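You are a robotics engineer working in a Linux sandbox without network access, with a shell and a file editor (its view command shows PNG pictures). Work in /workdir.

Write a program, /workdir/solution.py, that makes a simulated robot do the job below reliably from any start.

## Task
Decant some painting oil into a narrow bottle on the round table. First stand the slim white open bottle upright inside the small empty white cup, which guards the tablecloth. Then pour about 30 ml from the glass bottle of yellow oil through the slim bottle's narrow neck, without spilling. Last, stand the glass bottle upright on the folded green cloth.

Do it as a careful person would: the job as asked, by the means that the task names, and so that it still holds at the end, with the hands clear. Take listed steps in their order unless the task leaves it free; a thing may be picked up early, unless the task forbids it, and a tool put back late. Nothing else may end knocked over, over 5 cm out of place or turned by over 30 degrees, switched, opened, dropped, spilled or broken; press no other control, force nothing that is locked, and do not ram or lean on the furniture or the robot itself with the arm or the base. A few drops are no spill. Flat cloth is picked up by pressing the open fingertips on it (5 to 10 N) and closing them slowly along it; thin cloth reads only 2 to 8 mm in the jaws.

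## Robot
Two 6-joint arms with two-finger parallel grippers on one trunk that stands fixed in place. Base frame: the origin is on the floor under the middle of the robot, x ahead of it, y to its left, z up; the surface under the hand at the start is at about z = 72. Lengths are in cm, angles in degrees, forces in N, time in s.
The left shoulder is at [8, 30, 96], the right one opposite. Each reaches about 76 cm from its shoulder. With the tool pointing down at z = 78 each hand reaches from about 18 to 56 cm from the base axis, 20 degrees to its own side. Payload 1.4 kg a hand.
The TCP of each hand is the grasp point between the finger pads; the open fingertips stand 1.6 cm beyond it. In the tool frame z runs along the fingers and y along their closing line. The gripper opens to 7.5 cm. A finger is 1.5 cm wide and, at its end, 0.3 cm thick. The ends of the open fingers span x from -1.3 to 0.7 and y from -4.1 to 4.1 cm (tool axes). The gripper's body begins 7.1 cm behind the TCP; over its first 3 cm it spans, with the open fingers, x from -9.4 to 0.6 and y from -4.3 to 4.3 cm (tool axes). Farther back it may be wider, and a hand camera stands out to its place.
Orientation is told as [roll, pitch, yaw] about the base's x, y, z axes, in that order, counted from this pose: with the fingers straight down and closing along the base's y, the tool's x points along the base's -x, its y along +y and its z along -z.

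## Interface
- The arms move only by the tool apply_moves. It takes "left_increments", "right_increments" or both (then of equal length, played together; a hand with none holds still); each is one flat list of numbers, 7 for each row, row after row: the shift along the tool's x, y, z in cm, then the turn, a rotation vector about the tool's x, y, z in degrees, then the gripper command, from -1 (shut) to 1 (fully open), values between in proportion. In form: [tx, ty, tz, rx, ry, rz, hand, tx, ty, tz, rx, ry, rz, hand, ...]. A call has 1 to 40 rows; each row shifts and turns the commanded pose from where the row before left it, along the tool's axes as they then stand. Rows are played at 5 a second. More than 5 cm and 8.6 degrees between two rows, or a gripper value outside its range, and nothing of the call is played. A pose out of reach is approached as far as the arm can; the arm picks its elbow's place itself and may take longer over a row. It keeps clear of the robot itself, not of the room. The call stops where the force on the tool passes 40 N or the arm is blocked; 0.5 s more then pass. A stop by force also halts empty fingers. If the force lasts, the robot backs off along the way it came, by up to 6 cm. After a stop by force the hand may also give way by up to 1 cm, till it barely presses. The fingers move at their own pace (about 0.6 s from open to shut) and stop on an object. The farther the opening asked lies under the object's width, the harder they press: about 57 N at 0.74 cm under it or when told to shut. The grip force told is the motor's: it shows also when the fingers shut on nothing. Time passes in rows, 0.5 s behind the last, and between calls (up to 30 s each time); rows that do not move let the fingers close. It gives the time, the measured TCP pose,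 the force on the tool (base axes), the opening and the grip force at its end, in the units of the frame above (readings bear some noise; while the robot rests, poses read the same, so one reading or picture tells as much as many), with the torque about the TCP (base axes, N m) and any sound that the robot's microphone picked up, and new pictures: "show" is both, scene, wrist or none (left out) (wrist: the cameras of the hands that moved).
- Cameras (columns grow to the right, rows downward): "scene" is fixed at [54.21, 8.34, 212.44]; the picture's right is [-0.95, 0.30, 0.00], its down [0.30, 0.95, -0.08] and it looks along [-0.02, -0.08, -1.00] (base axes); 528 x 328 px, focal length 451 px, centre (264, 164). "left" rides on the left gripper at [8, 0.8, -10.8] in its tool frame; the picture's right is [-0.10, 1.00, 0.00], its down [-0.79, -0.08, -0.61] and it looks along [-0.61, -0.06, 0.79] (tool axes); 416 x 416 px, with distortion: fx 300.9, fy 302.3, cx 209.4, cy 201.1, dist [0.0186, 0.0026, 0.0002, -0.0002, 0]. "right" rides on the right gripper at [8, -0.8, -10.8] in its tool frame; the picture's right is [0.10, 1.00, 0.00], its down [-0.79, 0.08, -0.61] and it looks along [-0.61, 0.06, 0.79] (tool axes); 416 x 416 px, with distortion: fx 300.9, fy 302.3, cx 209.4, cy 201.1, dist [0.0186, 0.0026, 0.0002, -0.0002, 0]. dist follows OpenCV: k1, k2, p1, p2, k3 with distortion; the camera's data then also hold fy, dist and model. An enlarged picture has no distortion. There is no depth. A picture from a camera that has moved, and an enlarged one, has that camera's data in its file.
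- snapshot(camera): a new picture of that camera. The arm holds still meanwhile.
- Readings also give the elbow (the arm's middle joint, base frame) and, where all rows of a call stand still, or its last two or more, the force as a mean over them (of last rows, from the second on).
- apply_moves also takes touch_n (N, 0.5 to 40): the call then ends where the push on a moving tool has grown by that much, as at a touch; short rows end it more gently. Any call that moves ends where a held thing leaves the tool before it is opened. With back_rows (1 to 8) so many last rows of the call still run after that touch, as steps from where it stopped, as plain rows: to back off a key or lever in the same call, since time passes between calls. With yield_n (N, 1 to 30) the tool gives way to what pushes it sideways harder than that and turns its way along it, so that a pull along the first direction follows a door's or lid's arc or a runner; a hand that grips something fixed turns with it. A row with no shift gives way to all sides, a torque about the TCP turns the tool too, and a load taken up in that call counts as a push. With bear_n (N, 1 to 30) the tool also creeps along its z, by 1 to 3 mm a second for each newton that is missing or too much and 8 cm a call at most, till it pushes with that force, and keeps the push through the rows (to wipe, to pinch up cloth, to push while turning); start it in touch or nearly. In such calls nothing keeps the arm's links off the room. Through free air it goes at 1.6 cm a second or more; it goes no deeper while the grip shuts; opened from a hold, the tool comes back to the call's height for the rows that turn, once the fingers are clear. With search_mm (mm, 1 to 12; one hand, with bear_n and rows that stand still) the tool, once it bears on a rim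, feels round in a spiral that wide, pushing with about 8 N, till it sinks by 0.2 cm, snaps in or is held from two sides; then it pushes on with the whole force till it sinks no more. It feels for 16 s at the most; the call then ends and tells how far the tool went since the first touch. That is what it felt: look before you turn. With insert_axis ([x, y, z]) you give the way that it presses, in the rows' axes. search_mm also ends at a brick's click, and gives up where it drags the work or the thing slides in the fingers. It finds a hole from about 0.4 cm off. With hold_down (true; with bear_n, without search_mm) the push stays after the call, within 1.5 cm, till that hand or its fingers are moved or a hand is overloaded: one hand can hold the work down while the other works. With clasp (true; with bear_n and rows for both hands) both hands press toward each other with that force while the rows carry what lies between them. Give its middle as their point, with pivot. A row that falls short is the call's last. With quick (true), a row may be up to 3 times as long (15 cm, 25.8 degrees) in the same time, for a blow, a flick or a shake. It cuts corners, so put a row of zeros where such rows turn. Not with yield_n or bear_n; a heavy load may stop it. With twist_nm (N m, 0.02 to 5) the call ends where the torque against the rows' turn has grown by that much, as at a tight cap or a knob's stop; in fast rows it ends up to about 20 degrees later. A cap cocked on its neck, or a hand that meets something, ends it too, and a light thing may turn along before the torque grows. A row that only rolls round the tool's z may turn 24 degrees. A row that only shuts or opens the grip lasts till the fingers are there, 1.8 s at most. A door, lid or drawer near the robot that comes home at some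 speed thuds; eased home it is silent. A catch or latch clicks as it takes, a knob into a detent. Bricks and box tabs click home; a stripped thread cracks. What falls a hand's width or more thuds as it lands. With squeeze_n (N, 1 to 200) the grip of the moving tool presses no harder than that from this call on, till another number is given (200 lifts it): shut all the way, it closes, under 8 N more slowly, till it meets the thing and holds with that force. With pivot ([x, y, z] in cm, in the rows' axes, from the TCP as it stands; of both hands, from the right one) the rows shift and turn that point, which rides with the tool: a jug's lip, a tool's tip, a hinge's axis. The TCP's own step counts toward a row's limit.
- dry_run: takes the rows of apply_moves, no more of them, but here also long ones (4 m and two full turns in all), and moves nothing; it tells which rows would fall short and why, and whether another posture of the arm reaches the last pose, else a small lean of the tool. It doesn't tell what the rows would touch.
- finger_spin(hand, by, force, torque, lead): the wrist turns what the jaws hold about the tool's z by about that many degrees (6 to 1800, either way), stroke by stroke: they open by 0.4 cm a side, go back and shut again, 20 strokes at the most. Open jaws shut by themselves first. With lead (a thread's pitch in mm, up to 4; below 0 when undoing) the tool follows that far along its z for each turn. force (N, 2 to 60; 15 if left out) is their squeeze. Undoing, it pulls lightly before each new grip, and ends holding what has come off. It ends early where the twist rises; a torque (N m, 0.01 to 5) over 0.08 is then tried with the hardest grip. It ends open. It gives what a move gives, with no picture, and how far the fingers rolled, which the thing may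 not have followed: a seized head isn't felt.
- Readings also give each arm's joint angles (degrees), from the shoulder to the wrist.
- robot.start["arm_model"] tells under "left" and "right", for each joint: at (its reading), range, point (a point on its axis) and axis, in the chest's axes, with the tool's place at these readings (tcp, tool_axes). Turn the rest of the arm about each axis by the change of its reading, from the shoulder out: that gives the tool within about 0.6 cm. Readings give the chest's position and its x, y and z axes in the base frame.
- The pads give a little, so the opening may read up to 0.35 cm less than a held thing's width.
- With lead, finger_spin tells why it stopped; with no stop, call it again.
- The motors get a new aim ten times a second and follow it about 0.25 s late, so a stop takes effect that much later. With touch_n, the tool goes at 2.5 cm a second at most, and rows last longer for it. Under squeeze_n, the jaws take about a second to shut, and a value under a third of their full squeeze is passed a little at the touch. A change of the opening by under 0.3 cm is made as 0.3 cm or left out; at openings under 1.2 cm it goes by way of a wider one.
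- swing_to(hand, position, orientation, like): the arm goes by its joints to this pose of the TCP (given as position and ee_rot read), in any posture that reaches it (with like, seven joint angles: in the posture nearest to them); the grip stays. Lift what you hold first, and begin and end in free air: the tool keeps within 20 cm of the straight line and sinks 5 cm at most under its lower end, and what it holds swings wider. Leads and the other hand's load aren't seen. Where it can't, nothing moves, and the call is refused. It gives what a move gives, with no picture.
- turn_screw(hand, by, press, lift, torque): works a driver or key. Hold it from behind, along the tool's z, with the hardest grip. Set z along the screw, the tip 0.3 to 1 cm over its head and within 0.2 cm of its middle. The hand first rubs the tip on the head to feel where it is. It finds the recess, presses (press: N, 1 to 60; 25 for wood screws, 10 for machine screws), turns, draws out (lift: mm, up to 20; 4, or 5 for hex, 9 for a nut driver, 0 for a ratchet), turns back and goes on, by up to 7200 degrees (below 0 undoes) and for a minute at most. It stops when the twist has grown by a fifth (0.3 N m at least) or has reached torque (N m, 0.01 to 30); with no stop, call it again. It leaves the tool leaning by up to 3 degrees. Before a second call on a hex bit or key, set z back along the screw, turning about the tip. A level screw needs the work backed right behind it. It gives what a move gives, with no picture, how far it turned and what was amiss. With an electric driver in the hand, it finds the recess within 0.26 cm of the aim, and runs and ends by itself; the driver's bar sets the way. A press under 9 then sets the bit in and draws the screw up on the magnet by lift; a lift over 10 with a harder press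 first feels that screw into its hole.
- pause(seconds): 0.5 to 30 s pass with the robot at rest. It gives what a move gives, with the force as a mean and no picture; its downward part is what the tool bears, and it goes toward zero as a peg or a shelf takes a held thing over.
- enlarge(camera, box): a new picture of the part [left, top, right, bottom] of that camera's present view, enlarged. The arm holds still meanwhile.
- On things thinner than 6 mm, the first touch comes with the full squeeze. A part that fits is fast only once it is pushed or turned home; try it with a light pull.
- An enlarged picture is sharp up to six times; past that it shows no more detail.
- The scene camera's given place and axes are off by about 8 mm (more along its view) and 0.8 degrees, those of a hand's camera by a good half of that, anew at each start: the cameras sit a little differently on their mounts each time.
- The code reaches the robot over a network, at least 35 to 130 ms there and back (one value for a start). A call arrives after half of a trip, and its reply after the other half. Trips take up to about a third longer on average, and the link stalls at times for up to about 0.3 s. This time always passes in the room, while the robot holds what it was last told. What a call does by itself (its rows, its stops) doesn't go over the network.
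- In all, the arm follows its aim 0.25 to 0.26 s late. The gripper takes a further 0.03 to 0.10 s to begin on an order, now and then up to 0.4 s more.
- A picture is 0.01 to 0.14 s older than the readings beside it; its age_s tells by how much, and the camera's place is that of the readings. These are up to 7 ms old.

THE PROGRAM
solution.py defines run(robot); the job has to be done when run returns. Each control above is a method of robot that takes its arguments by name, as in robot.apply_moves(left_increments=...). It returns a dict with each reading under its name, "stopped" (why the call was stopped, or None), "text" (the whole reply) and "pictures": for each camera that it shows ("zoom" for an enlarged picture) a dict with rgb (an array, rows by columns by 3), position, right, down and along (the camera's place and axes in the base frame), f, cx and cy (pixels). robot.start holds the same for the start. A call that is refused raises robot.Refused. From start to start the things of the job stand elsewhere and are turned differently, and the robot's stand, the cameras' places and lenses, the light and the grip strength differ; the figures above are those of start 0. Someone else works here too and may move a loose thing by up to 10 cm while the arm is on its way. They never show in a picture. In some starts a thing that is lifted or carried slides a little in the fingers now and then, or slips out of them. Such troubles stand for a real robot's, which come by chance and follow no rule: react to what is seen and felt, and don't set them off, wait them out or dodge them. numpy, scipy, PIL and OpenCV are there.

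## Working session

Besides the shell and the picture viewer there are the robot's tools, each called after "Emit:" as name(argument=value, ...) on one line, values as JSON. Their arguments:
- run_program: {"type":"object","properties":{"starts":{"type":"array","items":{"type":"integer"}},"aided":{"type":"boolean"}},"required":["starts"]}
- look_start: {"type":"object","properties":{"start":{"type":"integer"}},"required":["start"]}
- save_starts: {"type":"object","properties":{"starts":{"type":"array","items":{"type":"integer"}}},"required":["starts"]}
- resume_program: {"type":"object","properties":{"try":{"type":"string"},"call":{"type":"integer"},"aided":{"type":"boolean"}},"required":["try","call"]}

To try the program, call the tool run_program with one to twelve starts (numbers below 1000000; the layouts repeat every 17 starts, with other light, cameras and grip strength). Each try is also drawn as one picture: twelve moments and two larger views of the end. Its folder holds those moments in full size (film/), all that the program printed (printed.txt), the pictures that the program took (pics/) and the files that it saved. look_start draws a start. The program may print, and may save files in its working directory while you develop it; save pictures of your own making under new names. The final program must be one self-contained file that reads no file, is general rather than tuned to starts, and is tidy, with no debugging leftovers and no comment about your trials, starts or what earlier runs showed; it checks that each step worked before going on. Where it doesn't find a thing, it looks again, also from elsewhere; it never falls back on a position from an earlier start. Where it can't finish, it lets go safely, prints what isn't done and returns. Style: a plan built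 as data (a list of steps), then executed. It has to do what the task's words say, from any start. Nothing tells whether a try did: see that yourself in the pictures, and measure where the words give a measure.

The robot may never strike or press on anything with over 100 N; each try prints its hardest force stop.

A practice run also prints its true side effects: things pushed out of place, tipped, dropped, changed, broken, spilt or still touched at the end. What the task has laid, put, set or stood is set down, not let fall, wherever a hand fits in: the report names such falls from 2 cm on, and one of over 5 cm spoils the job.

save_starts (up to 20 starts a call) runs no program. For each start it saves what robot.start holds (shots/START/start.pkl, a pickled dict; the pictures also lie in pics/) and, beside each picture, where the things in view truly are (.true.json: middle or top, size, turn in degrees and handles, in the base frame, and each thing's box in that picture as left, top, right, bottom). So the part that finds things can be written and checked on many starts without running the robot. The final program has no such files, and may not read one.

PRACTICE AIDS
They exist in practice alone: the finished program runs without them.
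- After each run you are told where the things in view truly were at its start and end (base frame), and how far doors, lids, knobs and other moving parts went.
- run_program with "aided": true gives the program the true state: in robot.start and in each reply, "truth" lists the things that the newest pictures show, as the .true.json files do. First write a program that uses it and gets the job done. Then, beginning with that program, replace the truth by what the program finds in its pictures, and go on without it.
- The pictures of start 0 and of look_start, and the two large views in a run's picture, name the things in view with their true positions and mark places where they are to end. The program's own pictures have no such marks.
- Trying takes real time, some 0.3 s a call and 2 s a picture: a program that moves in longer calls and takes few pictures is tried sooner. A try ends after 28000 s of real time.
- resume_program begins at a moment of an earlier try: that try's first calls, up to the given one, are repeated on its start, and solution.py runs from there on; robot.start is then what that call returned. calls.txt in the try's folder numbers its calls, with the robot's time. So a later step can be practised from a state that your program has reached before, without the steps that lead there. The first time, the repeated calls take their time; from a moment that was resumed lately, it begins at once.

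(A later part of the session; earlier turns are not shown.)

```bash
cd /workdir/dev; cat parts/c_vision.py parts/d_arm.py
```

```text
# ---------------------------------------------------------------- pictures

class Sighting(NamedTuple):
    """seen is the pose as the camera has it; place is the foot's position with the camera's lean
    taken out; quality is the share of the outline that lies on edges."""
    seen: Pose
    place: np.ndarray
    quality: float


class View:
    """A picture with its camera and the colour maps that things are told by."""

    def __init__(self, picture, correction=Pose()):
        self.eye = correction @ np.array(picture["position"], float)
        self.axes = np.array([picture["right"], picture["down"], picture["along"]], float) @ correction.R.T
        self.focal = np.array([picture["f"], picture.get("fy", picture["f"])])
        self.centre = np.array([picture["cx"], picture["cy"]]) - 0.5
        self.bulge = picture.get("dist", (0.0,))[0]
        rgb = cv2.GaussianBlur(np.asarray(picture["rgb"], np.float32), (0, 0), 0.7) + 6
        r, g, b = cv2.split(rgb)
        self.size = np.array(r.shape[::-1])
        low, high = np.minimum(np.minimum(r, g), b), np.maximum(np.maximum(r, g), b)
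        cyan = (g + b - 2 * r) / (g + b + 2 * r)
        tablecloth = (cyan > 0.17) & (b > g)
        tint, shade = ((np.median(cyan[tablecloth]), np.median(r[tablecloth])) if tablecloth.mean() > 0.02
                       else (0.3, 60.0))
        solid = 1 - ramp(cyan / tint, 0.4, 0.7)
        white = ramp(low / shade, 1.05, 1.55) * ramp(low / high, 0.55, 0.7) * solid
        light = np.sqrt(low / 255)
        disc = cv2.getStructuringElement(cv2.MORPH_ELLIPSE, (9, 9))
        matte = cv2.morphologyEx(light * (1 - 0.5 * ramp(high, 225, 245)), cv2.MORPH_OPEN, disc)
        self.maps = {
            "light": light,
            "red": np.sqrt(r / 255),
            "matte": matte,
            "grey": ramp(low / high, 0.65, 0.8) * ramp(matte, 0.5, 0.62),
            "dark": 1 - np.sqrt(high / 255),
            "solid": solid,
            "white": white,
            "oil": ramp((g - b) / (g + b), -0.06, 0.02) * (1 - white) * solid,
            "warm": 0.5 * (r - b) / (r + b + 20),
            "green": ramp((g - np.maximum(r, b)) / g, 0.1, 0.22) - (1 - solid) * (b > g),
        }

    def project(self, points):
        local = (points - self.eye) @ self.axes.T
        xy = local[..., :2] / np.maximum(local[..., 2:], 0.1)
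        return self.centre + self.focal * xy * (1 + self.bulge * np.sum(xy * xy, -1, keepdims=True))

    def frame(self, point, half):
        """The box of pixels that shows half cm around a place."""
        size = round(2 * half * self.focal[0] / np.linalg.norm(point - self.eye))
        corner = np.clip(np.round(self.project(point) - size / 2), 0, self.size - size)
        return [int(v) for v in (*corner, *(corner + size))]

    def sample(self, image, points):
        """The image's values at these places; nan outside the picture."""
        uv = self.project(points)
        return ndimage.map_coordinates(image, [uv[..., 1], uv[..., 0]], order=1, cval=np.nan)

    def match(self, thing, feet, R=np.eye(3)):
        """How well (0 to 1) the thing would explain the picture with its foot at each of these places."""
        cell = np.linalg.norm(self.eye - feet.mean(0)) / 25
        eyes, index = np.unique(np.round((self.eye - feet) @ R / cell), axis=0, return_inverse=True)
        scores = np.ones(len(feet))
        for cue in thing.cues:
            live = scores >= 0.3 * scores.max()
            outline = tuple(cue.shape.outline(cell * eyes))
            points, normals, length = (part[:, outline[2].any(0)][index[live]] for part in outline)
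            points, normals = feet[live, None] + points @ R.T, normals @ R.T
            value = np.mean([self.sample(self.maps[cue.colour], points - d * normals) for d in cue.depths], 0)
            if cue.beyond is not None:
                value -= self.sample(self.maps[cue.colour], points + cue.beyond * normals)
            whole, shown = length.sum(1), np.sum(length * np.isfinite(value), 1)
            mean = np.nansum(length * np.clip(value / cue.full, -0.5, 1), 1) / np.maximum(shown, 0.7 * whole + 1)
            scores[live] *= np.where(whole > 0, np.maximum(mean, 0.1), cue is not thing.cues[0])
            scores[~live] = 0
        return scores

    def locate(self, thing, expected, pivot, spread, *axes):
        """Measure a thing from where it is expected and from the best matches on a grid around there."""
        shifts = grid(np.zeros(3), *axes)
        scores = self.match(thing, expected.p + shifts, expected.R)
        top, reach = scores.max(), 1.5 * max(step for _, _, step in axes)
        across = np.cross(shifts, unit(expected.at(10) - self.eye))
        best = self.fit(thing.shape, expected, pivot, spread, reach, 0.0, thing.colours)
        merit = best.quality - 0.05
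        for handicap in (0.0, 0.05, 0.1, 0.1):
            k = scores.argmax()
            if scores[k] > 0.7 * top and merit < 0.97 - handicap:
                found = self.fit(thing.shape, expected, pivot, spread, reach, shifts[k], thing.colours)
                if found.quality - handicap > merit:
                    best, merit = found, found.quality - handicap
                scores[np.linalg.norm(across - across[k], axis=1) < reach] = 0
        if best.quality < (0.55 if top > 0.3 * thing.enough else 0.8):
            raise Trouble(f"the {thing.name} is not where it was expected")
        return best

    def fit(self, shape, expected, pivot, spread, reach, shift=0.0, colours=("light",)):
        """Pull an outline onto the picture's edges. The pose may shift from the expected one
        and lean about pivot; spread holds the likely size of each (x, y, z, lean)."""
        axis = np.concatenate([np.zeros(3), expected.R[:, 2]])
        prior = np.diag(np.array([*spread, spread[3], spread[3]], float) ** -2) + 1e4 * np.outer(axis, axis)
        state = np.concatenate([np.zeros(3) + shift, np.zeros(3)])
        pixel = np.linalg.norm(expected.at(10) - self.eye) / self.focal[0]
        fine = max(0.06, 1.5 * pixel)
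        for span in np.geomspace(max(reach, 2 * fine), 2 * fine, 6):
            pose = expected.moved(state[:3]).turned(state[3:], pivot)
            points, normals, length = (a[0] for a in shape.outline((pose.inverse() @ self.eye)[None]))
            points, normals = pose @ points, normals @ pose.R.T
            images = [cv2.GaussianBlur(self.maps[colour], (0, 0), max(0.5, span / pixel / 10)) for colour in colours]
            gaps, strength = self._nearest_edges(images, points, normals, span)
            shown = np.sum(length * np.isfinite(gaps))
            gaps = np.nan_to_num(gaps)
            slopes = np.hstack([normals, np.radians(np.cross(points - pivot, normals))])
            change = np.zeros(6)
            for _ in range(6):
                agree = 1 / (1 + ((gaps - slopes @ change) / (0.3 * span)) ** 2) ** 2
                weighted = slopes.T * length * strength * agree / (0.5 * fine) ** 2
                change = np.linalg.solve(weighted @ slopes + prior, weighted @ gaps - prior @ state)
            state += change
        close = np.abs(gaps - slopes @ change) < fine
        quality = np.sum(length * strength * close) / max(shown, 0.4 * length.sum(), 1e-6)
        return Sighting(expected.moved(state[:3]).turned(state[3:], pivot), expected.p + state[:3], quality)

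    def _nearest_edges(self, images, points, normals, span):
        """Along each normal: how far off one of the images falls most steeply, and how clearly (0 to 1)."""
        steps = np.linspace(-1.25, 1.25, 31) * span
        values = np.array([self.sample(image, points[:, None] + steps[:, None] * normals[:, None]) for image in images])
        fall = np.nan_to_num(values[..., :-4] - values[..., 4:])
        contrast, fall = np.abs(fall).max(0), np.maximum(fall, -0.35 * fall).max(0)
        steps, rows = steps[2:-2], np.arange(len(points))
        peak = (fall[:, 1:-1] >= fall[:, :-2]) & (fall[:, 1:-1] > fall[:, 2:])
        merit = peak * np.sqrt(fall[:, 1:-1]) * np.exp(-0.5 * (steps[1:-1] / (0.8 * span)) ** 2)
        k = merit.argmax(1) + 1
        before, top, after = fall[rows, k - 1], fall[rows, k], fall[rows, k + 1]
        nudge = np.clip(0.5 * (after - before) / (2 * top - before - after + 1e-9), -0.5, 0.5)
        gaps = np.where(np.isfinite(values[0]).all(1), steps[k] + nudge * (steps[1] - steps[0]), np.nan)
        return gaps, ramp(contrast[rows, k], 0.008, 0.04) * (merit.max(1) > 0) * np.isfinite(gaps)


def grid(centre, *axes):
    """Places around centre; each axis is (direction, half width, step)."""
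    places = np.array(centre, float)[None]
    for direction, half, step in axes:
        n = round(half / step)
        places = (places[:, None] + np.arange(-n, n + 1)[:, None] * step * direction).reshape(-1, 3)
    return places


def box(half, half_up, step):
    """The axes of a grid that lies square to the table."""
    return (X, half, step), (Y, half, step), (UP, half_up, step)


# ---------------------------------------------------------------- the arms

OPEN, SHUT = 1.0, -1.0
CAMERA_SLANT = 37.7     # the hand camera looks this far across the fingers' direction


def hand_spheres(half_opening):
    """Rows of x, y, z and radius in the tool frame that cover the gripper and its camera."""
    finger = ((-0.3, 0.2, 1, 0.9), (-1.2, 0.6, -1.3, 1.4), (-0.8, 1.3, -4.5, 1.7), (-4, 1, -3.5, 1.6),
              (-8.2, 1.4, -6, 1.7), (-4.5, 1.4, -6, 1.7), (-0.8, 1.4, -6, 1.7))
    return np.array([(x, s * (half_opening + y), z, r) for x, y, z, r in finger for s in (1, -1)]
                    + [(x, y, -8, 1.7) for x, y in product((-0.9, -4.5, -8), (-2.9, 0, 2.9))]
                    + [(-4.9, 0, -11, 3.1), (-4.9, 0, -14.5, 3.1), (1, 0, -12.5, 1), (4.5, 0, -12.5, 1),
                       (9.2, 0, -12.4, 2)])


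class Link:
    """Passes calls on to the robot and keeps its newest readings."""

    def __init__(self, robot):
        self.robot, self.readings = robot, dict(robot.start)

    def call(self, control, **arguments):
        reply = getattr(self.robot, control)(**arguments)
        self.readings.update(reply)
        return reply


class Arm:
    """An arm with its hand camera. Its moves allow for the joints' give and friction."""

    LOW = np.array([-140, -88, 2, -88, -88, -118.0])
    HIGH = np.array([140, 118, 175, 88, 88, 118.0])
    STIFFNESS = np.array([80, 80, 80, 10, 10, 10.0])                # N m per radian
    FRICTION = np.array([0.17, 0.65, 0.42, 0.43, 0.23, 0.22])       # as the lag that it causes
    FRICTION_PER_KG = np.array([0.45, 1.6, 0.5, 1.7, 0.25, 0.1])

    def __init__(self, link, side):
        self.link, self.side = link, side
        model, chest = link.readings["arm_model"][side], link.readings["chest position"]
        points, last_axis = np.add(model["point"], chest), np.array(model["axis"][6])
        wrist = points[6] + last_axis * ((points[5] - points[6]) @ last_axis)
        links = np.array([points[3] - points[1], points[4] - points[3], wrist - points[4]])
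        self.base = np.array([points[0, 0], points[0, 1], points[1, 2]])
        self.offset = apart(points[0], points[1])
        self.lengths = np.linalg.norm(links, axis=1)
        self.crook = 90 - elevation(links[1]) - model["at"][1] - model["at"][3]
        self.wrist = np.array(model["tool_axes"]) @ (wrist - chest - model["tcp"])
        self.bend = Pose()                  # from the tool as read to the tool as its camera finds it
        self.mount = Pose()                 # how far the camera sits off its given place
        self.trim = np.zeros((2, 6))        # learnt corrections for joints that turn back, and forth
        self.grip, self.held, self.grasp, self.mass, self.width = OPEN, None, None, 0.0, 0.0
        self.command, self.aim = self.reading, self.joints(self.reading)
        picture = link.readings["pictures"][side]
        with suppress(Trouble):
            fingers = View(picture).locate(FINGERS, self.pose, self.pose.p, (0.8, 0.8, 0.8, 0.3), *box(1.6, 1.6, 0.2))
            self.mount = Pose((self.pose.p - fingers.place) @ self.pose.R)
        self.lens = self.mount @ (self.pose.inverse() @ np.array(picture["position"]))

    @property
    def reading(self):
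        roll, pitch, yaw = self.link.readings[f"{self.side}_ee_rot"]
        return Pose(self.link.readings[f"{self.side}_position"], hand_axes(yaw, -pitch, roll))

    @property
    def opening(self):
        return self.link.readings[f"{self.side}_opening"]

    @property
    def pose(self):
        return self.reading @ self.bend

    @property
    def load(self):
        """The pose of what the hand holds."""
        return self.pose @ self.grasp

    @property
    def slid(self):
        """Whether the fingers have slid up to the held bottle's shoulder."""
        if not self.held:
            return False
        return self.opening < self.width - 0.16 or self.grasp.inverse().p[2] > self.held.grip_height + 1.4

    def chain(self, q):
        """The places of the shoulder, the elbow and the two wrist joints, and the tool's pose as read."""
        out = heading(q[0])
        across = np.array([-out[1], out[0], 0.0])
        slopes = np.radians(np.cumsum(q[1:4]) + [0, self.crook, 0])[:, None]
        links = np.sin(slopes) * out + np.cos(slopes) * UP
        points = np.cumsum([self.base + self.offset * out, *(self.lengths[:, None] * links)], 0)
        x = np.cos(slopes[2]) * out - np.sin(slopes[2]) * UP
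        R = np.stack([x, across, links[2]], 1) @ turn(-q[4] * X) @ turn(q[5] * UP)
        return points, Pose(points[3] - R @ self.wrist, R)

    def pose_at(self, q):
        return self.chain(q)[1] @ self.bend

    def joints(self, pose):
        """The joint angles for a pose; for one out of reach, the elbow's falls below its range."""
        pose = pose @ self.bend.inverse()
        wrist = pose @ self.wrist - self.base
        out = heading(bearing(wrist))
        x, y, z = np.array([out, [-out[1], out[0], 0.0], UP]) @ pose.R
        slope = math.degrees(math.atan2(x[2], z[2])) % 360
        upper, fore, hand = self.lengths
        far, high = wrist @ out - self.offset - hand * sin(slope), wrist[2] - hand * cos(slope)
        stretch = (far ** 2 + high ** 2 - upper ** 2 - fore ** 2) / (2 * upper * fore)
        fold = math.degrees(math.acos(np.clip(stretch, -1, 1)))
        shoulder = math.degrees(math.atan2(far, high) - math.atan2(fore * sin(fold), upper + fore * cos(fold)))
        elbow = fold - self.crook if fold > 0 else -20
        return np.array([bearing(wrist), shoulder, elbow, slope - shoulder - elbow,
                         math.degrees(math.asin(np.clip(y[2], -1, 1))), math.degrees(math.atan2(y[0], y[1]))])

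    def slack(self, q):
        """How far, as an angle, the joints are from their limits and the elbow from straight."""
        return min((q - self.LOW).min(), (self.HIGH - q).min(), 0.5 * (q[2] + self.crook - 12))

    def spheres(self, q):
        """Rows of x, y, z and radius that cover the arm and what it holds."""
        points, pose = self.chain(q)
        pose = pose @ self.bend
        hand = hand_spheres(self.opening / 2)
        limbs = [points[i] + (points[i + 1] - points[i]) * k / 4 for i in (0, 1) for k in range(1, 5)] + [points[3]]
        rows = [np.column_stack([pose @ hand[:, :3], hand[:, 3]]), [(*p, 4.0) for p in limbs]]
        if self.held:
            r, load = self.held.radius, pose @ self.grasp
            rows.append([(*load.at(h), r) for h in np.linspace(r / 2, self.held.height - r, 7)])
        return np.vstack(rows)

    def aiming(self, eye, target, dip, aside=0.0):
        """The pose that puts the camera at eye, with the target dip degrees below its axis and aside of it."""
        way = target - eye
        swerve = math.degrees(math.asin(min(0.9, max(-0.9, sin(aside) / cos(elevation(way))))))
        slope = elevation([apart(target, eye) * cos(swerve), 0, way[2]])
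        R = hand_axes(bearing(way) + swerve, slope + dip + 90 - CAMERA_SLANT)
        return Pose(eye - R @ self.lens, R)

    def holding(self, foot):
        """The nearest pose that has the held thing upright with its foot at this place."""
        pose = self.pose_at(self.aim)
        load = pose @ self.grasp
        return pose.turned(np.degrees(np.cross(load.R[:, 2], UP)), load.p).moved(foot - load.p)

    def view(self, frame=None):
        """A new picture from the hand's camera, or of a part of it enlarged."""
        if frame is None:
            picture = self.link.call("snapshot", camera=self.side)["pictures"][self.side]
        else:
            picture = self.link.call("enlarge", camera=self.side, box=frame)["pictures"]["zoom"]
        return View(picture, self.pose @ self.mount @ self.reading.inverse())

    def level_by(self, upright):
        """Take the lean that the camera finds in an upright thing to be the hand's own."""
        self.bend = Pose(R=self.reading.R.T @ upright.R.T @ self.pose.R)

    def line(self, goal, stride=1.2, swing=3.0, learn=True):
        self.follow([self.joints(pose) for pose in self.pose_at(self.aim).path_to(goal, stride, swing)], learn)

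    def follow(self, path, learn=True):
        """Pass through these joint angles, leading each joint by what sag and friction take from it."""
        if min(map(self.slack, path)) < min(-3, self.slack(self.aim) - 1):
            raise Trouble(f"the {self.side} hand's way is out of reach")
        for part in np.array_split(np.array(path), math.ceil(len(path) / 32)):
            last, way, commands = self.joints(self.pose), np.zeros(6), []
            for q in part:
                moving = np.abs(q - last) > 0.05
                way, last = np.where(moving, np.sign(q - last), way), np.where(moving, q, last)
                commands.append(self._lead(q, way))
            self.aim = part[-1]
            self._play(commands + [commands[-1], self._lead(self.aim)])
        if learn:
            miss = np.clip(self.aim - self.joints(self.pose), -1, 1) * (way != 0)
            self.trim = np.clip(self.trim + miss * np.where([way < 0, way > 0], 0.6, 0.3), -2.5, 2.5)

    def back_off(self):
        """Leave what is between the fingers, upward and back as far as the arm can."""
        start = self.pose_at(self.aim)
        for back, up in ((3, 8), (6, 5), (10, 0), (0, 8), (3, 3), (5, 0)):
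            goal = backed(start, back).moved(up * UP)
            if self.slack(self.joints(goal)) > 0:
                self.line(goal)
                return

    def close_on(self, thing, pose):
        self.grip = SHUT
        self._play([self.command] * 7, squeeze_n=thing.squeeze)
        if abs(self.opening - 2 * thing.radius) > 0.5:
            raise Trouble(f"the fingers missed the {thing.name}")
        self.held, self.mass, self.width = thing, thing.mass, self.opening
        self.hold_at(pose)

    def hold_at(self, pose):
        """Note where the held thing is, its x axis turned toward the hand."""
        grasp = self.pose.inverse() @ pose
        axis = unit(grasp.R[:, 2] * [1, 0, 1])
        toward = unit(axis * axis[2] - UP)
        self.grasp = Pose(grasp.at(10) - 10 * axis, np.stack([toward, np.cross(axis, toward), axis], 1))

    def lower(self, drop):
        """Go down by about drop, and on in small steps until the held thing rests on something."""
        start = self.pose_at(self.aim)
        self.line(start.moved((1.2 - drop) * UP), 0.8)
        for beyond in np.arange(-0.8, 4.5, 0.4):
            before = self.pose.p[2]
            self.line(start.moved(-(drop + beyond) * UP), 0.2, learn=False)
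            height = self.pose.p[2]
            if height - self.pose_at(self.aim).p[2] > 0.7 and before - height < 0.15:
                self.mass = 0.0
                self.follow([self.joints(start.moved((height - start.p[2]) * UP))] * 3, learn=False)
                return
        raise Trouble(f"the {self.held.name} did not come to rest")

    def release(self):
        self.grip, self.held, self.mass = OPEN, None, 0.0
        self._play([self.command] * 5)

    def _sag(self, q):
        """The angles by which the joints give under the load."""
        if not self.mass:
            return np.zeros(6)
        centre = self.bend @ self.grasp.at(0.4 * self.held.height)
        rise = [(self.chain(q + d)[1] @ centre - self.chain(q - d)[1] @ centre)[2] for d in np.eye(6) / 2]
        return np.degrees(9.81 * self.mass * np.degrees(rise) / 100 / self.STIFFNESS)

    def _lead(self, q, way=None):
        """The command that brings the joints to q, each turning back (-1) or forth (1). With no way it is
        one that just holds them there, friction helping the loaded ones, so the arm does not count as blocked."""
        friction, sag, trim = self.FRICTION + self.mass * self.FRICTION_PER_KG, self._sag(q), self.trim
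        if way is None:
            way, trim = -np.clip(sag / 2.2, -1, 1), np.sort(trim, 0)
        q = q + sag + way * friction + ((1 - way) * trim[0] + (1 + way) * trim[1]) / 2
        return self.chain(np.clip(q, self.LOW + 0.3, self.HIGH - 0.3))[1]

    def _play(self, commands, **options):
        rows = []
        for command in commands:
            for pose in self.command.path_to(command, 4.8, 8.3):
                step, self.command = self.command.inverse() @ pose, pose
                rows.append([*step.p, *turn_vector(step.R), self.grip])
        for first in range(0, len(rows), 40):
            increments = [float(value) for row in rows[first:first + 40] for value in row]
            reply = self.link.call("apply_moves", **{f"{self.side}_increments": increments}, show="none", **options)
            trouble = reply["stopped"] or ""
            if self.held and (self.opening < 0.7 * self.held.radius or "left the tool" in trouble):
                trouble, self.held, self.mass = f"the {self.held.name} slipped out", None, 0.0
            if trouble:
                self.aim = self.joints(self.pose)
                if reply["stopped"]:
                    self.command = self.chain(self.aim + 0.7 * self._sag(self.aim))[1]
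                raise Trouble(trouble)
```

```bash
cd /workdir/dev; cat parts/e_table.py
```

```text
# ---------------------------------------------------------------- the table: finding things and ways

class Table:
    """Knows where things stand, and moves the arms among them."""

    CENTRE = np.array([55.0, 2.0, TABLE])

    def __init__(self, robot):
        self.link = Link(robot)
        self.arms = self.left, self.right = Arm(self.link, "left"), Arm(self.link, "right")
        self.places = {}
        self.spots = {}             # where the scene camera last had each thing
        self.misses = {}            # from such a spot to where a hand found the thing
        self.offset = np.zeros(3)   # the one of these that the places go by
        self.marks = {}             # how well each thing matched when it was first found
        self.views = {}             # the overview in which each thing was last found
        self.doubts = []            # places where a close look did not confirm a thing
        self.unsure = set()
        self.nested = False         # the slim bottle is in the cup
        self.overview = View(robot.start["pictures"]["scene"])

    def note(self, thing, place):
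        if thing is CUP and self.nested:
            self.places[SLIM] = self.places[SLIM] + place - self.places[CUP]
        self.places[thing] = place
        self.unsure.discard(thing)

    def loose(self):
        """The things that stand on the table by themselves."""
        away = [arm.held for arm in self.arms] + [SLIM] * self.nested
        return [thing for thing in (OIL, CUP, SLIM, CLOTH) if thing not in away]

    def missing(self):
        return [thing for thing in self.loose() if thing not in self.places or thing in self.unsure]

    def survey(self):
        """Search the whole table for the missing things, from one view after another."""
        feet = grid(self.CENTRE, (X, 27, 0.5), (Y, 38, 0.5))
        for view, offset in self._overviews():
            for thing in self.missing():
                score, place = self._search(view, thing, feet, offset)
                if score > thing.enough:
                    self._spot(thing, place, view)
                    self.marks.setdefault(thing, score)
            if not self.missing():
                return
        raise Trouble(f"the {self.missing()[0].name} is not to be seen")

    def watch(self):
        """Follow things that have been moved, as far as the scene camera shows them."""
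        view = self.scene()
        for thing in self.loose():
            feet = grid([*(self.places[thing] - self.offset)[:2], TABLE], (X, 12, 0.5), (Y, 12, 0.5))
            score, place = self._search(view, thing, feet, self.offset)
            if score > max(thing.enough, 0.85 * self.marks[thing]):
                self._spot(thing, place, view)

    def anchor(self, thing):
        """A hand has measured this thing from close by: learn from it how far the scene camera is off."""
        miss = (self.places[thing] - self.spots[thing]) * [1, 1, 0]
        if np.linalg.norm(miss) < 4.5:
            self.misses[thing] = miss
            self.go_by(miss, thing)

    def go_by(self, offset, measured=None):
        for thing in set(self.loose()) - {measured}:
            self.note(thing, self.places[thing] + offset - self.offset)
        self.offset = offset

    def shifted(self, thing, place):
        """A hand has brought a thing to a new place."""
        self.places[thing], self.spots[thing] = place, place - self.offset

    def _spot(self, thing, place, view):
        self.note(thing, place)
        self.spots[thing], self.views[thing] = place - self.offset, view

    def scene(self):
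        return View(self.link.call("snapshot", camera="scene")["pictures"]["scene"])

    def _search(self, view, thing, feet, offset):
        """The best match among these places, those that a close look has not confirmed counting less."""
        scores, places, trust = view.match(thing, feet), feet + offset, np.ones(len(feet))
        for other in set(self.loose()) - set(self.missing()) - {thing}:
            if CLOTH not in (thing, other):
                scores[apart(places, self.places[other]) < 4.0] = 0
        for doubted, place in self.doubts:
            if doubted is thing and thing in self.unsure:
                trust[apart(places, place) < 4.5] *= 0.85
        best = np.argmax(scores + (scores > thing.enough) * trust * 10 * scores)
        return scores[best], places[best]

    def _overviews(self):
        yield self.scene(), self.offset
        free = [arm for arm in self.arms if not arm.held]
        for arm in free:
            self.park(arm)
        yield self.scene(), self.offset
        for arm in free:
            self.take_viewpoint(arm, self.CENTRE, 48, 50, dip=8)
            view = arm.view()
            self.park(arm)
            yield view, np.zeros(3)

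    def free_spots(self, place):
        """Pairs of a penalty and a spot of bare tablecloth near a place."""
        for spot in grid([*place[:2], TABLE], (X, 9, 3), (Y, 9, 3)):
            patch = grid(spot - self.offset, (X, 4, 0.5), (Y, 4, 0.5))
            covered = np.mean(self.overview.sample(self.overview.maps["solid"], patch))
            if covered < 0.05 and apart(spot, self.places[CLOTH]) > 15:
                yield 0.2 + apart(spot, place) / 15, spot

    def sight(self, arm, thing, half, half_up=2.5, lean=3.0, guise=None, view=None):
        """Measure a standing thing (or its guise) with a hand's camera, in a box around where it is thought to be."""
        view, expected = view or arm.view(), Pose(self.places[thing])
        spread, axes = (half, half, min(0.8, 1.5 * half_up), lean), box(half, half_up, min(0.5, half / 6))
        try:
            sighting = view.locate(guise or thing, expected, arm.pose.p, spread, *axes)
        except Trouble:
            self.doubts.append((thing, expected.p))
            self.unsure.add(thing)
            raise
        self.note(thing, sighting.place)
        self.anchor(thing)
        return sighting

    def inspect(self, arm, thing, distance=31, rise=35, dip=10):
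        """Take a close look at a thing, following it if it is moved."""
        for _ in range(4):
            before = self.places[thing]
            self.take_viewpoint(arm, before + 0.55 * thing.height * UP, distance, rise, dip, subject=(thing,))
            self.watch()
            expected = self.places[thing]
            if apart(expected, before) > 4.5:
                continue
            view = arm.view()
            try:
                sighting = self.sight(arm, thing, 4.5, view=view)
            except Trouble:
                sighting = self.sight(arm, thing, 13, view=view)
            if apart(sighting.place, expected) < 5:
                arm.level_by(sighting.seen)
                return
        raise Trouble(f"the {thing.name} does not stay in place")

    def room(self, arm, spheres, spare=()):
        """The least distance from these spheres to the table, the things not spared and the other arm."""
        centres, radii = spheres[:, :3], spheres[:, 3]
        gaps = [centres[:, 2] - TABLE]
        for thing, place in self.places.items():
            for radius, height in () if thing in spare else CYLINDERS[thing]:
                out, over = apart(centres, place) - radius, centres[:, 2] - TABLE - height
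                gaps.append(np.where(out > 0, np.hypot(out, np.maximum(over, 0)), np.maximum(out, over)))
        other = self.left if arm is self.right else self.right
        body = other.spheres(other.aim)
        gaps.append((cdist(centres, body[:, :3]) - body[:, 3]).min(1) - 1.5)
        return (np.min(gaps, 0) - radii).min()

    def hidden(self, arm, eye, target, width, subject):
        """How far anything but the subject reaches into a line of sight of this half width."""
        line = [(*(target + share * (eye - target)), width) for share in np.linspace(0.3, 0.8, 5)]
        return max(0.0, -self.room(arm, np.array(line), subject))

    def choose(self, arm, options, purpose, spare=()):
        """Of options (penalty, poses, result), the result whose poses leave the arm most slack and room."""
        ranked = []
        for penalty, poses, result in options:
            joints = [arm.joints(pose) for pose in poses]
            slack = min(map(arm.slack, joints))
            if slack > 0:
                ranked.append((min(slack, 12) / 12 - penalty, joints, result))
        best, choice = -math.inf, None
        for worth, joints, result in sorted(ranked, key=lambda entry: -entry[0]):
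            if worth > best:
                room = min(self.room(arm, arm.spheres(q), spare) for q in joints)
                worth -= 2 * max(0, 1 - room / 3) + 2 * max(0, 1 - room / 1.5)
                if room > 0.2 and worth > best:
                    best, choice = worth, result
        if choice is None:
            raise OutOfReach(f"the {arm.side} hand cannot get into place to {purpose}")
        return choice

    def take_viewpoint(self, arm, target, distance, rise, dip, subject=()):
        """Bring a camera to look at target from about this distance and angle above it, past what the hand holds."""
        def options():
            home = bearing(arm.base - target)
            for swerve, farther, higher in product(range(-40, 41, 10), (0, 4, -3, 8, 14), (0, 10, 20, -7)):
                way = cos(rise + higher) * heading(home + swerve) + sin(rise + higher) * UP
                hidden = self.hidden(arm, target + 28 * way, target, 4.0, subject)
                for aside in (-21, 21) if arm.held else (0,):
                    pose = arm.aiming(target + (distance + farther) * way, target, dip, aside)
                    yield abs(swerve + aside) / 200 + abs(farther) / 25 + abs(higher) / 40 + hidden / 3, [pose], pose

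        self.travel(arm, self.choose(arm, options(), "look"))

    def park(self, arm):
        self.travel(arm, Pose(arm.base * [0, 1.1, 0] + [31, 0, TABLE + 27], hand_axes(0, 0)))

    def travel(self, arm, goal):
        """Go to a pose by the way, direct or raised or drawn in, that keeps best clear of everything."""
        def detours(pose):
            inward = heading(bearing(arm.base - pose.p))
            shifts = (7 * UP, 14 * UP, 10 * inward, 9 * inward + 9 * UP, -10 * pose.R[:, 2])
            joints = [arm.joints(pose.moved(shift)) for shift in shifts]
            return [[]] + [[q] for q in joints if arm.slack(q) > 0]

        def rooms(route):
            return np.array([self.room(arm, arm.spheres(q)) for q in joint_path(route, 4.0)])

        def spills(route):
            steepest = max(50, arm.load.tilt, (goal @ arm.grasp).tilt) + 3
            return any((arm.pose_at(q) @ arm.grasp).tilt > steepest for q in joint_path(route, 4.0))

        def cost(route):
            if arm.held is OIL and spills(route):
                return math.inf
            return np.sum(np.maximum(5 - rooms(route), 0) ** 3 + 0.5)

        end = arm.joints(goal)
        if np.abs(end - arm.aim).max() < 0.5:
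            return
        ways = product(detours(arm.pose_at(arm.aim)), detours(goal))
        routes = [[arm.aim, *first, *last, end] for first, last in ways]
        route = routes[0] if cost(routes[0]) < 30 else min(routes, key=cost)
        gaps = rooms(route)
        if cost(route) == math.inf or gaps.min() < min(0, gaps[0], gaps[-1]) - 0.3:
            raise Trouble(f"the {arm.side} hand finds no free way")
        path = joint_path(route, 2.0 if arm.held else 3.5, eased=True)
        arm.follow(path)
        if np.linalg.norm(arm.pose.p - goal.p) > 2.2:
            arm.follow(path[::-1], learn=False)
            raise Trouble(f"the {arm.side} hand is held up on its way")


def joint_path(route, step, eased=False):
    """Joint angles along a route, about step degrees apart; eased, it starts and ends slowly."""
    marks = np.cumsum([0] + [np.max(np.abs(b - a) * [1, 1, 1, 0.7, 0.7, 0.5]) for a, b in zip(route, route[1:])])
    shares = np.linspace(0, 1, int(marks[-1] / step * (1.4 if eased else 1)) + 3)
    if eased:
        shares = (1 - np.cos(np.pi * shares)) / 2
    return np.transpose([np.interp(shares * marks[-1], marks, joint) for joint in np.transpose(route)])
```

```bash
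cd /workdir/dev; cat parts/f_pour.py
```

```text
# ---------------------------------------------------------------- pouring

BORE_HEIGHTS = np.arange(0.375, OIL_HEIGHT, 0.05)
BORE_RADII = np.interp(BORE_HEIGHTS, (8.55, 10.02, 11.87), (2.74, 2.47, 1.14))


def volume_below(tilt, level):
    """The oil in the tilted bottle when its surface lies level cm above the collar's middle."""
    depth = np.clip((level - (BORE_HEIGHTS - COLLAR_HEIGHT) * cos(tilt)) / sin(tilt) / BORE_RADII, -1, 1)
    return 0.05 * np.sum(BORE_RADII ** 2 * (np.pi - np.arccos(depth) + depth * np.sqrt(1 - depth ** 2)))


def brim(tilt):
    """The level at which oil reaches the lip."""
    return (OIL_HEIGHT - COLLAR_HEIGHT) * cos(tilt) - BORE_RADII[-1] * sin(tilt)


def tilt_for(volume, head):
    """The tilt at which this much oil stands head cm above the lip."""
    tilts = np.arange(110, 30, -2.0)
    return float(np.interp(volume, [volume_below(t, brim(t) + head) for t in tilts], tilts))


def lip_of(bottle):
    axis = bottle.R[:, 2]
    return bottle.at(OIL_HEIGHT) + 1.2 * unit(axis * axis[2] - UP)


class Pour:
    """The oil bottle over the slim one. The pouring hand's camera keeps the lip over the mouth;
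    the other hand's camera reads the oil's level on the bottle's shoulder."""

    GAP, SHORT = 1.35, 0.15                 # the lip's place: above the mouth, and short of its middle
    DROOP, HOVER = 0.7, 2.6                 # the loaded hand lies lower than it reads; it arrives this high
    REACH = 70.0                            # the farthest that the mouth should be from the shoulder
    STILL, TRICKLE, STREAM = -0.15, 0.3, 0.95       # heights of the oil above the lip

    def __init__(self, table, arm, watcher):
        self.table, self.arm, self.watcher = table, arm, watcher
        height = table.origins[OIL][2] + CUP_FLOOR + SLIM_HEIGHT + self.DROOP
        self.mouth = np.array([*table.places[SLIM][:2], height])
        self.course, self.twist, self.first_tilt = table.choose(arm, self._stances(), "pour", spare=(SLIM,))
        self.tilt, self.rise = self.first_tilt, self.HOVER
        self.overview = self.collar_offset = self.full = None
        self.poured = 0.0

    def _stances(self):
        for course, twist, first in product(range(110, 200, 5), range(-5, 36, 5), (52, 58, 64)):
            poses = [self._hand_pose(course, twist, *stage) for stage in ((first, self.HOVER), (70, 2), (90, 0))]
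            yield abs(twist - 5) / 80 + abs(course - 150) / 150 + (first - 52) / 40, poses, (course, twist, first)

    def _hand_pose(self, course, twist, tilt, rise):
        """The bottle's top points toward the heading course, the hand beside it and raised by twist."""
        bottle = Pose(R=turn(course * UP) @ turn(tilt * Y) @ turn((90 + twist) * UP))
        lip = self.mouth + (self.GAP + rise) * UP - self.SHORT * heading(course)
        return bottle.moved(lip - lip_of(bottle)) @ self.arm.grasp.inverse()

    def post_watcher(self):
        """Set the other hand's camera a little below the oil's surface, looking at the bottle's shoulder."""
        def options():
            target = self.table.places[SLIM] + (SLIM_HEIGHT - 0.3) * UP - 2.5 * heading(self.course)
            pouring = self.arm.spheres(self.arm.joints(self._hand_pose(self.course, self.twist, 80, 0)))
            for angle, distance in product(range(25, 71, 5), (27, 29, 31, 34)):
                pose = self.watcher.aiming(target + distance * heading(self.course - angle), target, -5)
                body = self.watcher.spheres(self.watcher.joints(pose))
                gap = (cdist(body[:, :3], pouring[:, :3]) - body[:, 3:] - pouring[:, 3]).min()
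                yield abs(angle - 50) / 40 + abs(distance - 29) / 20 + max(0, 7 - gap) / 2, [pose], pose

        self.table.travel(self.watcher, self.table.choose(self.watcher, options(), "watch"))

    def approach(self):
        """Bring the lip over the mouth; if that is out of the picture, a little lower and farther on."""
        self.overview = self.watcher.view()
        self.table.travel(self.arm, self._hand_pose(self.course, self.twist, self.tilt, self.rise))
        try:
            self.aim(2.4)
        except Trouble:
            self.mouth = self.mouth + 0.8 * heading(self.course)
            self.tip(self.tilt, self.HOVER / 2)
            self.aim(3.0)

    def tip(self, tilt, rise=0.0, swing=1.5):
        """Turn the bottle about its lip, which ends rise cm above its pouring place."""
        n = int(max(abs(tilt - self.tilt) / swing, abs(rise - self.rise) / 0.5)) + 1
        steps = np.linspace((self.tilt, self.rise), (tilt, rise), n + 1)[1:]
        self.arm.follow([self.arm.joints(self._hand_pose(self.course, self.twist, *step)) for step in steps])
        self.tilt, self.rise = tilt, rise

    def aim(self, half=0.6):
        """Find collar and mouth anew; returns how far, sideways, the lip is from its place."""
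        view = self.arm.view()
        track_collar(self.arm, view)
        expected = Pose(self.mouth - SLIM_HEIGHT * UP)
        found = view.locate(MOUTH, expected, self.mouth, (half, half, half, 3), *box(half, half, max(0.15, half / 14)))
        self.mouth = found.seen.at(SLIM_HEIGHT)
        return apart(lip_of(self.arm.load), self.mouth - self.SHORT * heading(self.course))

    def gauge(self):
        """The volume of the oil in the bottle."""
        half, offset = 0.8, self.collar_offset
        if offset is None:
            half, offset = 2.0, self.table.places[SLIM] + SLIM_HEIGHT * UP - self.mouth
        view = self.watcher.view(self.overview.frame(self.arm.load.at(10.5) + offset, 5.5))
        expected, self.collar_offset = self.arm.load.moved(offset), None
        bottle = view.locate(BAND, expected, expected.at(COLLAR_HEIGHT), (0.3, 0.3, 0.5, 2),
                             (view.axes[0], half, 0.06), (view.axes[1], half, 0.06)).seen
        self.collar_offset = bottle.at(COLLAR_HEIGHT) - self.arm.load.at(COLLAR_HEIGHT)
        return volume_below(self.arm.load.tilt, oil_level(view, bottle))

    def measure(self):
        """Tilt on and come down until the oil stands just below the lip; returns its volume as read on the way."""
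        volumes = []
        for _ in range(16):
            volumes.append(self.gauge())
            ahead = tilt_for(max(volumes[-2:]), self.STILL) - self.tilt
            if ahead < 0.6 and self.rise == 0 and len(volumes) > 2 and np.std(volumes[-3:]) < 3:
                return float(np.median(volumes[-4:]))
            step = min(ahead, 5, max(ahead / 2, 1.5))
            self.tip(self.tilt + step, min(self.rise, 0.15 * max(0.0, ahead - step - 2)))
            self.aim(1.0)
        raise Trouble("the oil's level makes no sense")

    def centre(self):
        for _ in range(6):
            if self.aim(1.0) < 0.25:
                return
            self.tip(self.tilt)
        raise Trouble("the lip does not come over the mouth")

    def stream(self, amount):
        """Tilt on slowly until this much has left the bottle, or the lip is off its place."""
        left, flow = self.full - self.poured, 0.0
        for _ in range(45):
            pace = 0.0 if self.poured + 2.5 * flow > amount else 0.6 if self.poured > 3 else 1.0
            onward = max(self.tilt + pace, min(self.tilt + 2.5, tilt_for(left, self.TRICKLE)))
            self.tip(min(onward, tilt_for(left, self.STREAM)))
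            if self.aim() > 0.65:
                return
            gone = float(np.clip(left - self.gauge(), -3, 7))
            left, flow, self.poured = left - gone, (flow + gone) / 2, self.poured + gone
            if self.poured + flow / 2 > amount:
                return

    def run(self, dose):
        """Let a thin stream run, tilt back to measure at rest, and top up if need be."""
        self.full = self.measure()
        for _ in range(6):
            self.centre()
            try:
                self.stream(dose)
            except Trouble as trouble:
                print(f"pouring is broken off: {trouble}")
                if not self.arm.held:
                    raise
            self.tip(max(self.first_tilt, tilt_for(self.full - self.poured, self.STILL) - 6), swing=2.5)
            self.table.link.call("pause", seconds=1.5)
            self.poured = self.full - self.measure()
            if self.poured > dose - 3.5:
                return
        raise Trouble("the oil does not run")

    def withdraw(self):
        self.tip(min(self.tilt, self.first_tilt), self.HOVER + 1, swing=2.5)


def track_collar(arm, view):
    """Follow the oil bottle by its collar, as it slides along its axis and turns about the fingers' pads."""
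    load = arm.load
    x, y, z = load.R.T
    for width, enough in ((0.2, 1.5 * COLLAR.enough), (0.8, COLLAR.enough)):
        feet = grid(load.p, (x, 2, 0.1), (y, width, 0.1), (z, 2.6, 0.2))
        scores = view.match(COLLAR, feet, load.R)
        if scores.max() > enough:
            break
    else:
        raise Trouble("the oil bottle's collar is not clear to see")
    seen = view.fit(COLLAR.shape, Pose(feet[scores.argmax()], load.R), arm.pose.p, (0.2, 0.2, 0.2, 0.1), 0.12).seen
    slide = seen.p - load.p
    if np.linalg.norm(slide) > 0.1:
        angle = np.degrees(slide @ x / (COLLAR_HEIGHT - OIL.grip_height))
        arm.hold_at(seen.turned(angle * y, seen.at(COLLAR_HEIGHT)))


def oil_level(view, bottle):
    """The height over the collar's middle of the sharp line on the shoulder that has amber below it."""
    axis = bottle.R[:, 2]
    side, up = unit(np.cross(UP, axis)), unit(UP - axis * axis[2])
    side *= np.sign(side @ (view.eye - bottle.p))
    shoulder = (BORE_HEIGHTS > 7.8) & (BORE_HEIGHTS < 11.5)
    h, r, levels = BORE_HEIGHTS[shoulder], BORE_RADII[shoulder], np.arange(-4.8, 1.0, 0.01)
    high = (levels[:, None] - (h - COLLAR_HEIGHT) * axis[2]) / up[2]
    wide = np.sqrt(np.maximum(r ** 2 - high ** 2, 0))
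    line = bottle.p + h[:, None] * axis + high[..., None] * up + wide[..., None] * side
    lines = line + np.linspace(-0.04, 0.04, 5)[:, None, None, None] * (h - h.mean())[:, None] * UP
    warm, red = (np.nan_to_num(view.sample(view.maps[colour], lines)) for colour in ("warm", "red"))

    def fall(strip, rows):
        return (np.roll(strip, rows, 1) - np.roll(strip, -rows, 1)) * (wide > 0.3)

    amber, edge = ramp(warm, 0, 0.14), np.tanh((fall(red, 5) / 0.06) ** 2)
    sharp = np.tanh(2 * fall(amber, 5)) + 1.5 * edge * (1 - np.roll(edge, 12, 1))
    oil_below = fall(ndimage.uniform_filter1d(amber, 70, 1), 35)
    scores = (sharp.mean(-1) * np.maximum(oil_below.mean(-1), 0)).max(0)
    if scores.max() < 0.2:
        raise Trouble("the oil's surface is not to be seen")
    return levels[scores.argmax()]
```

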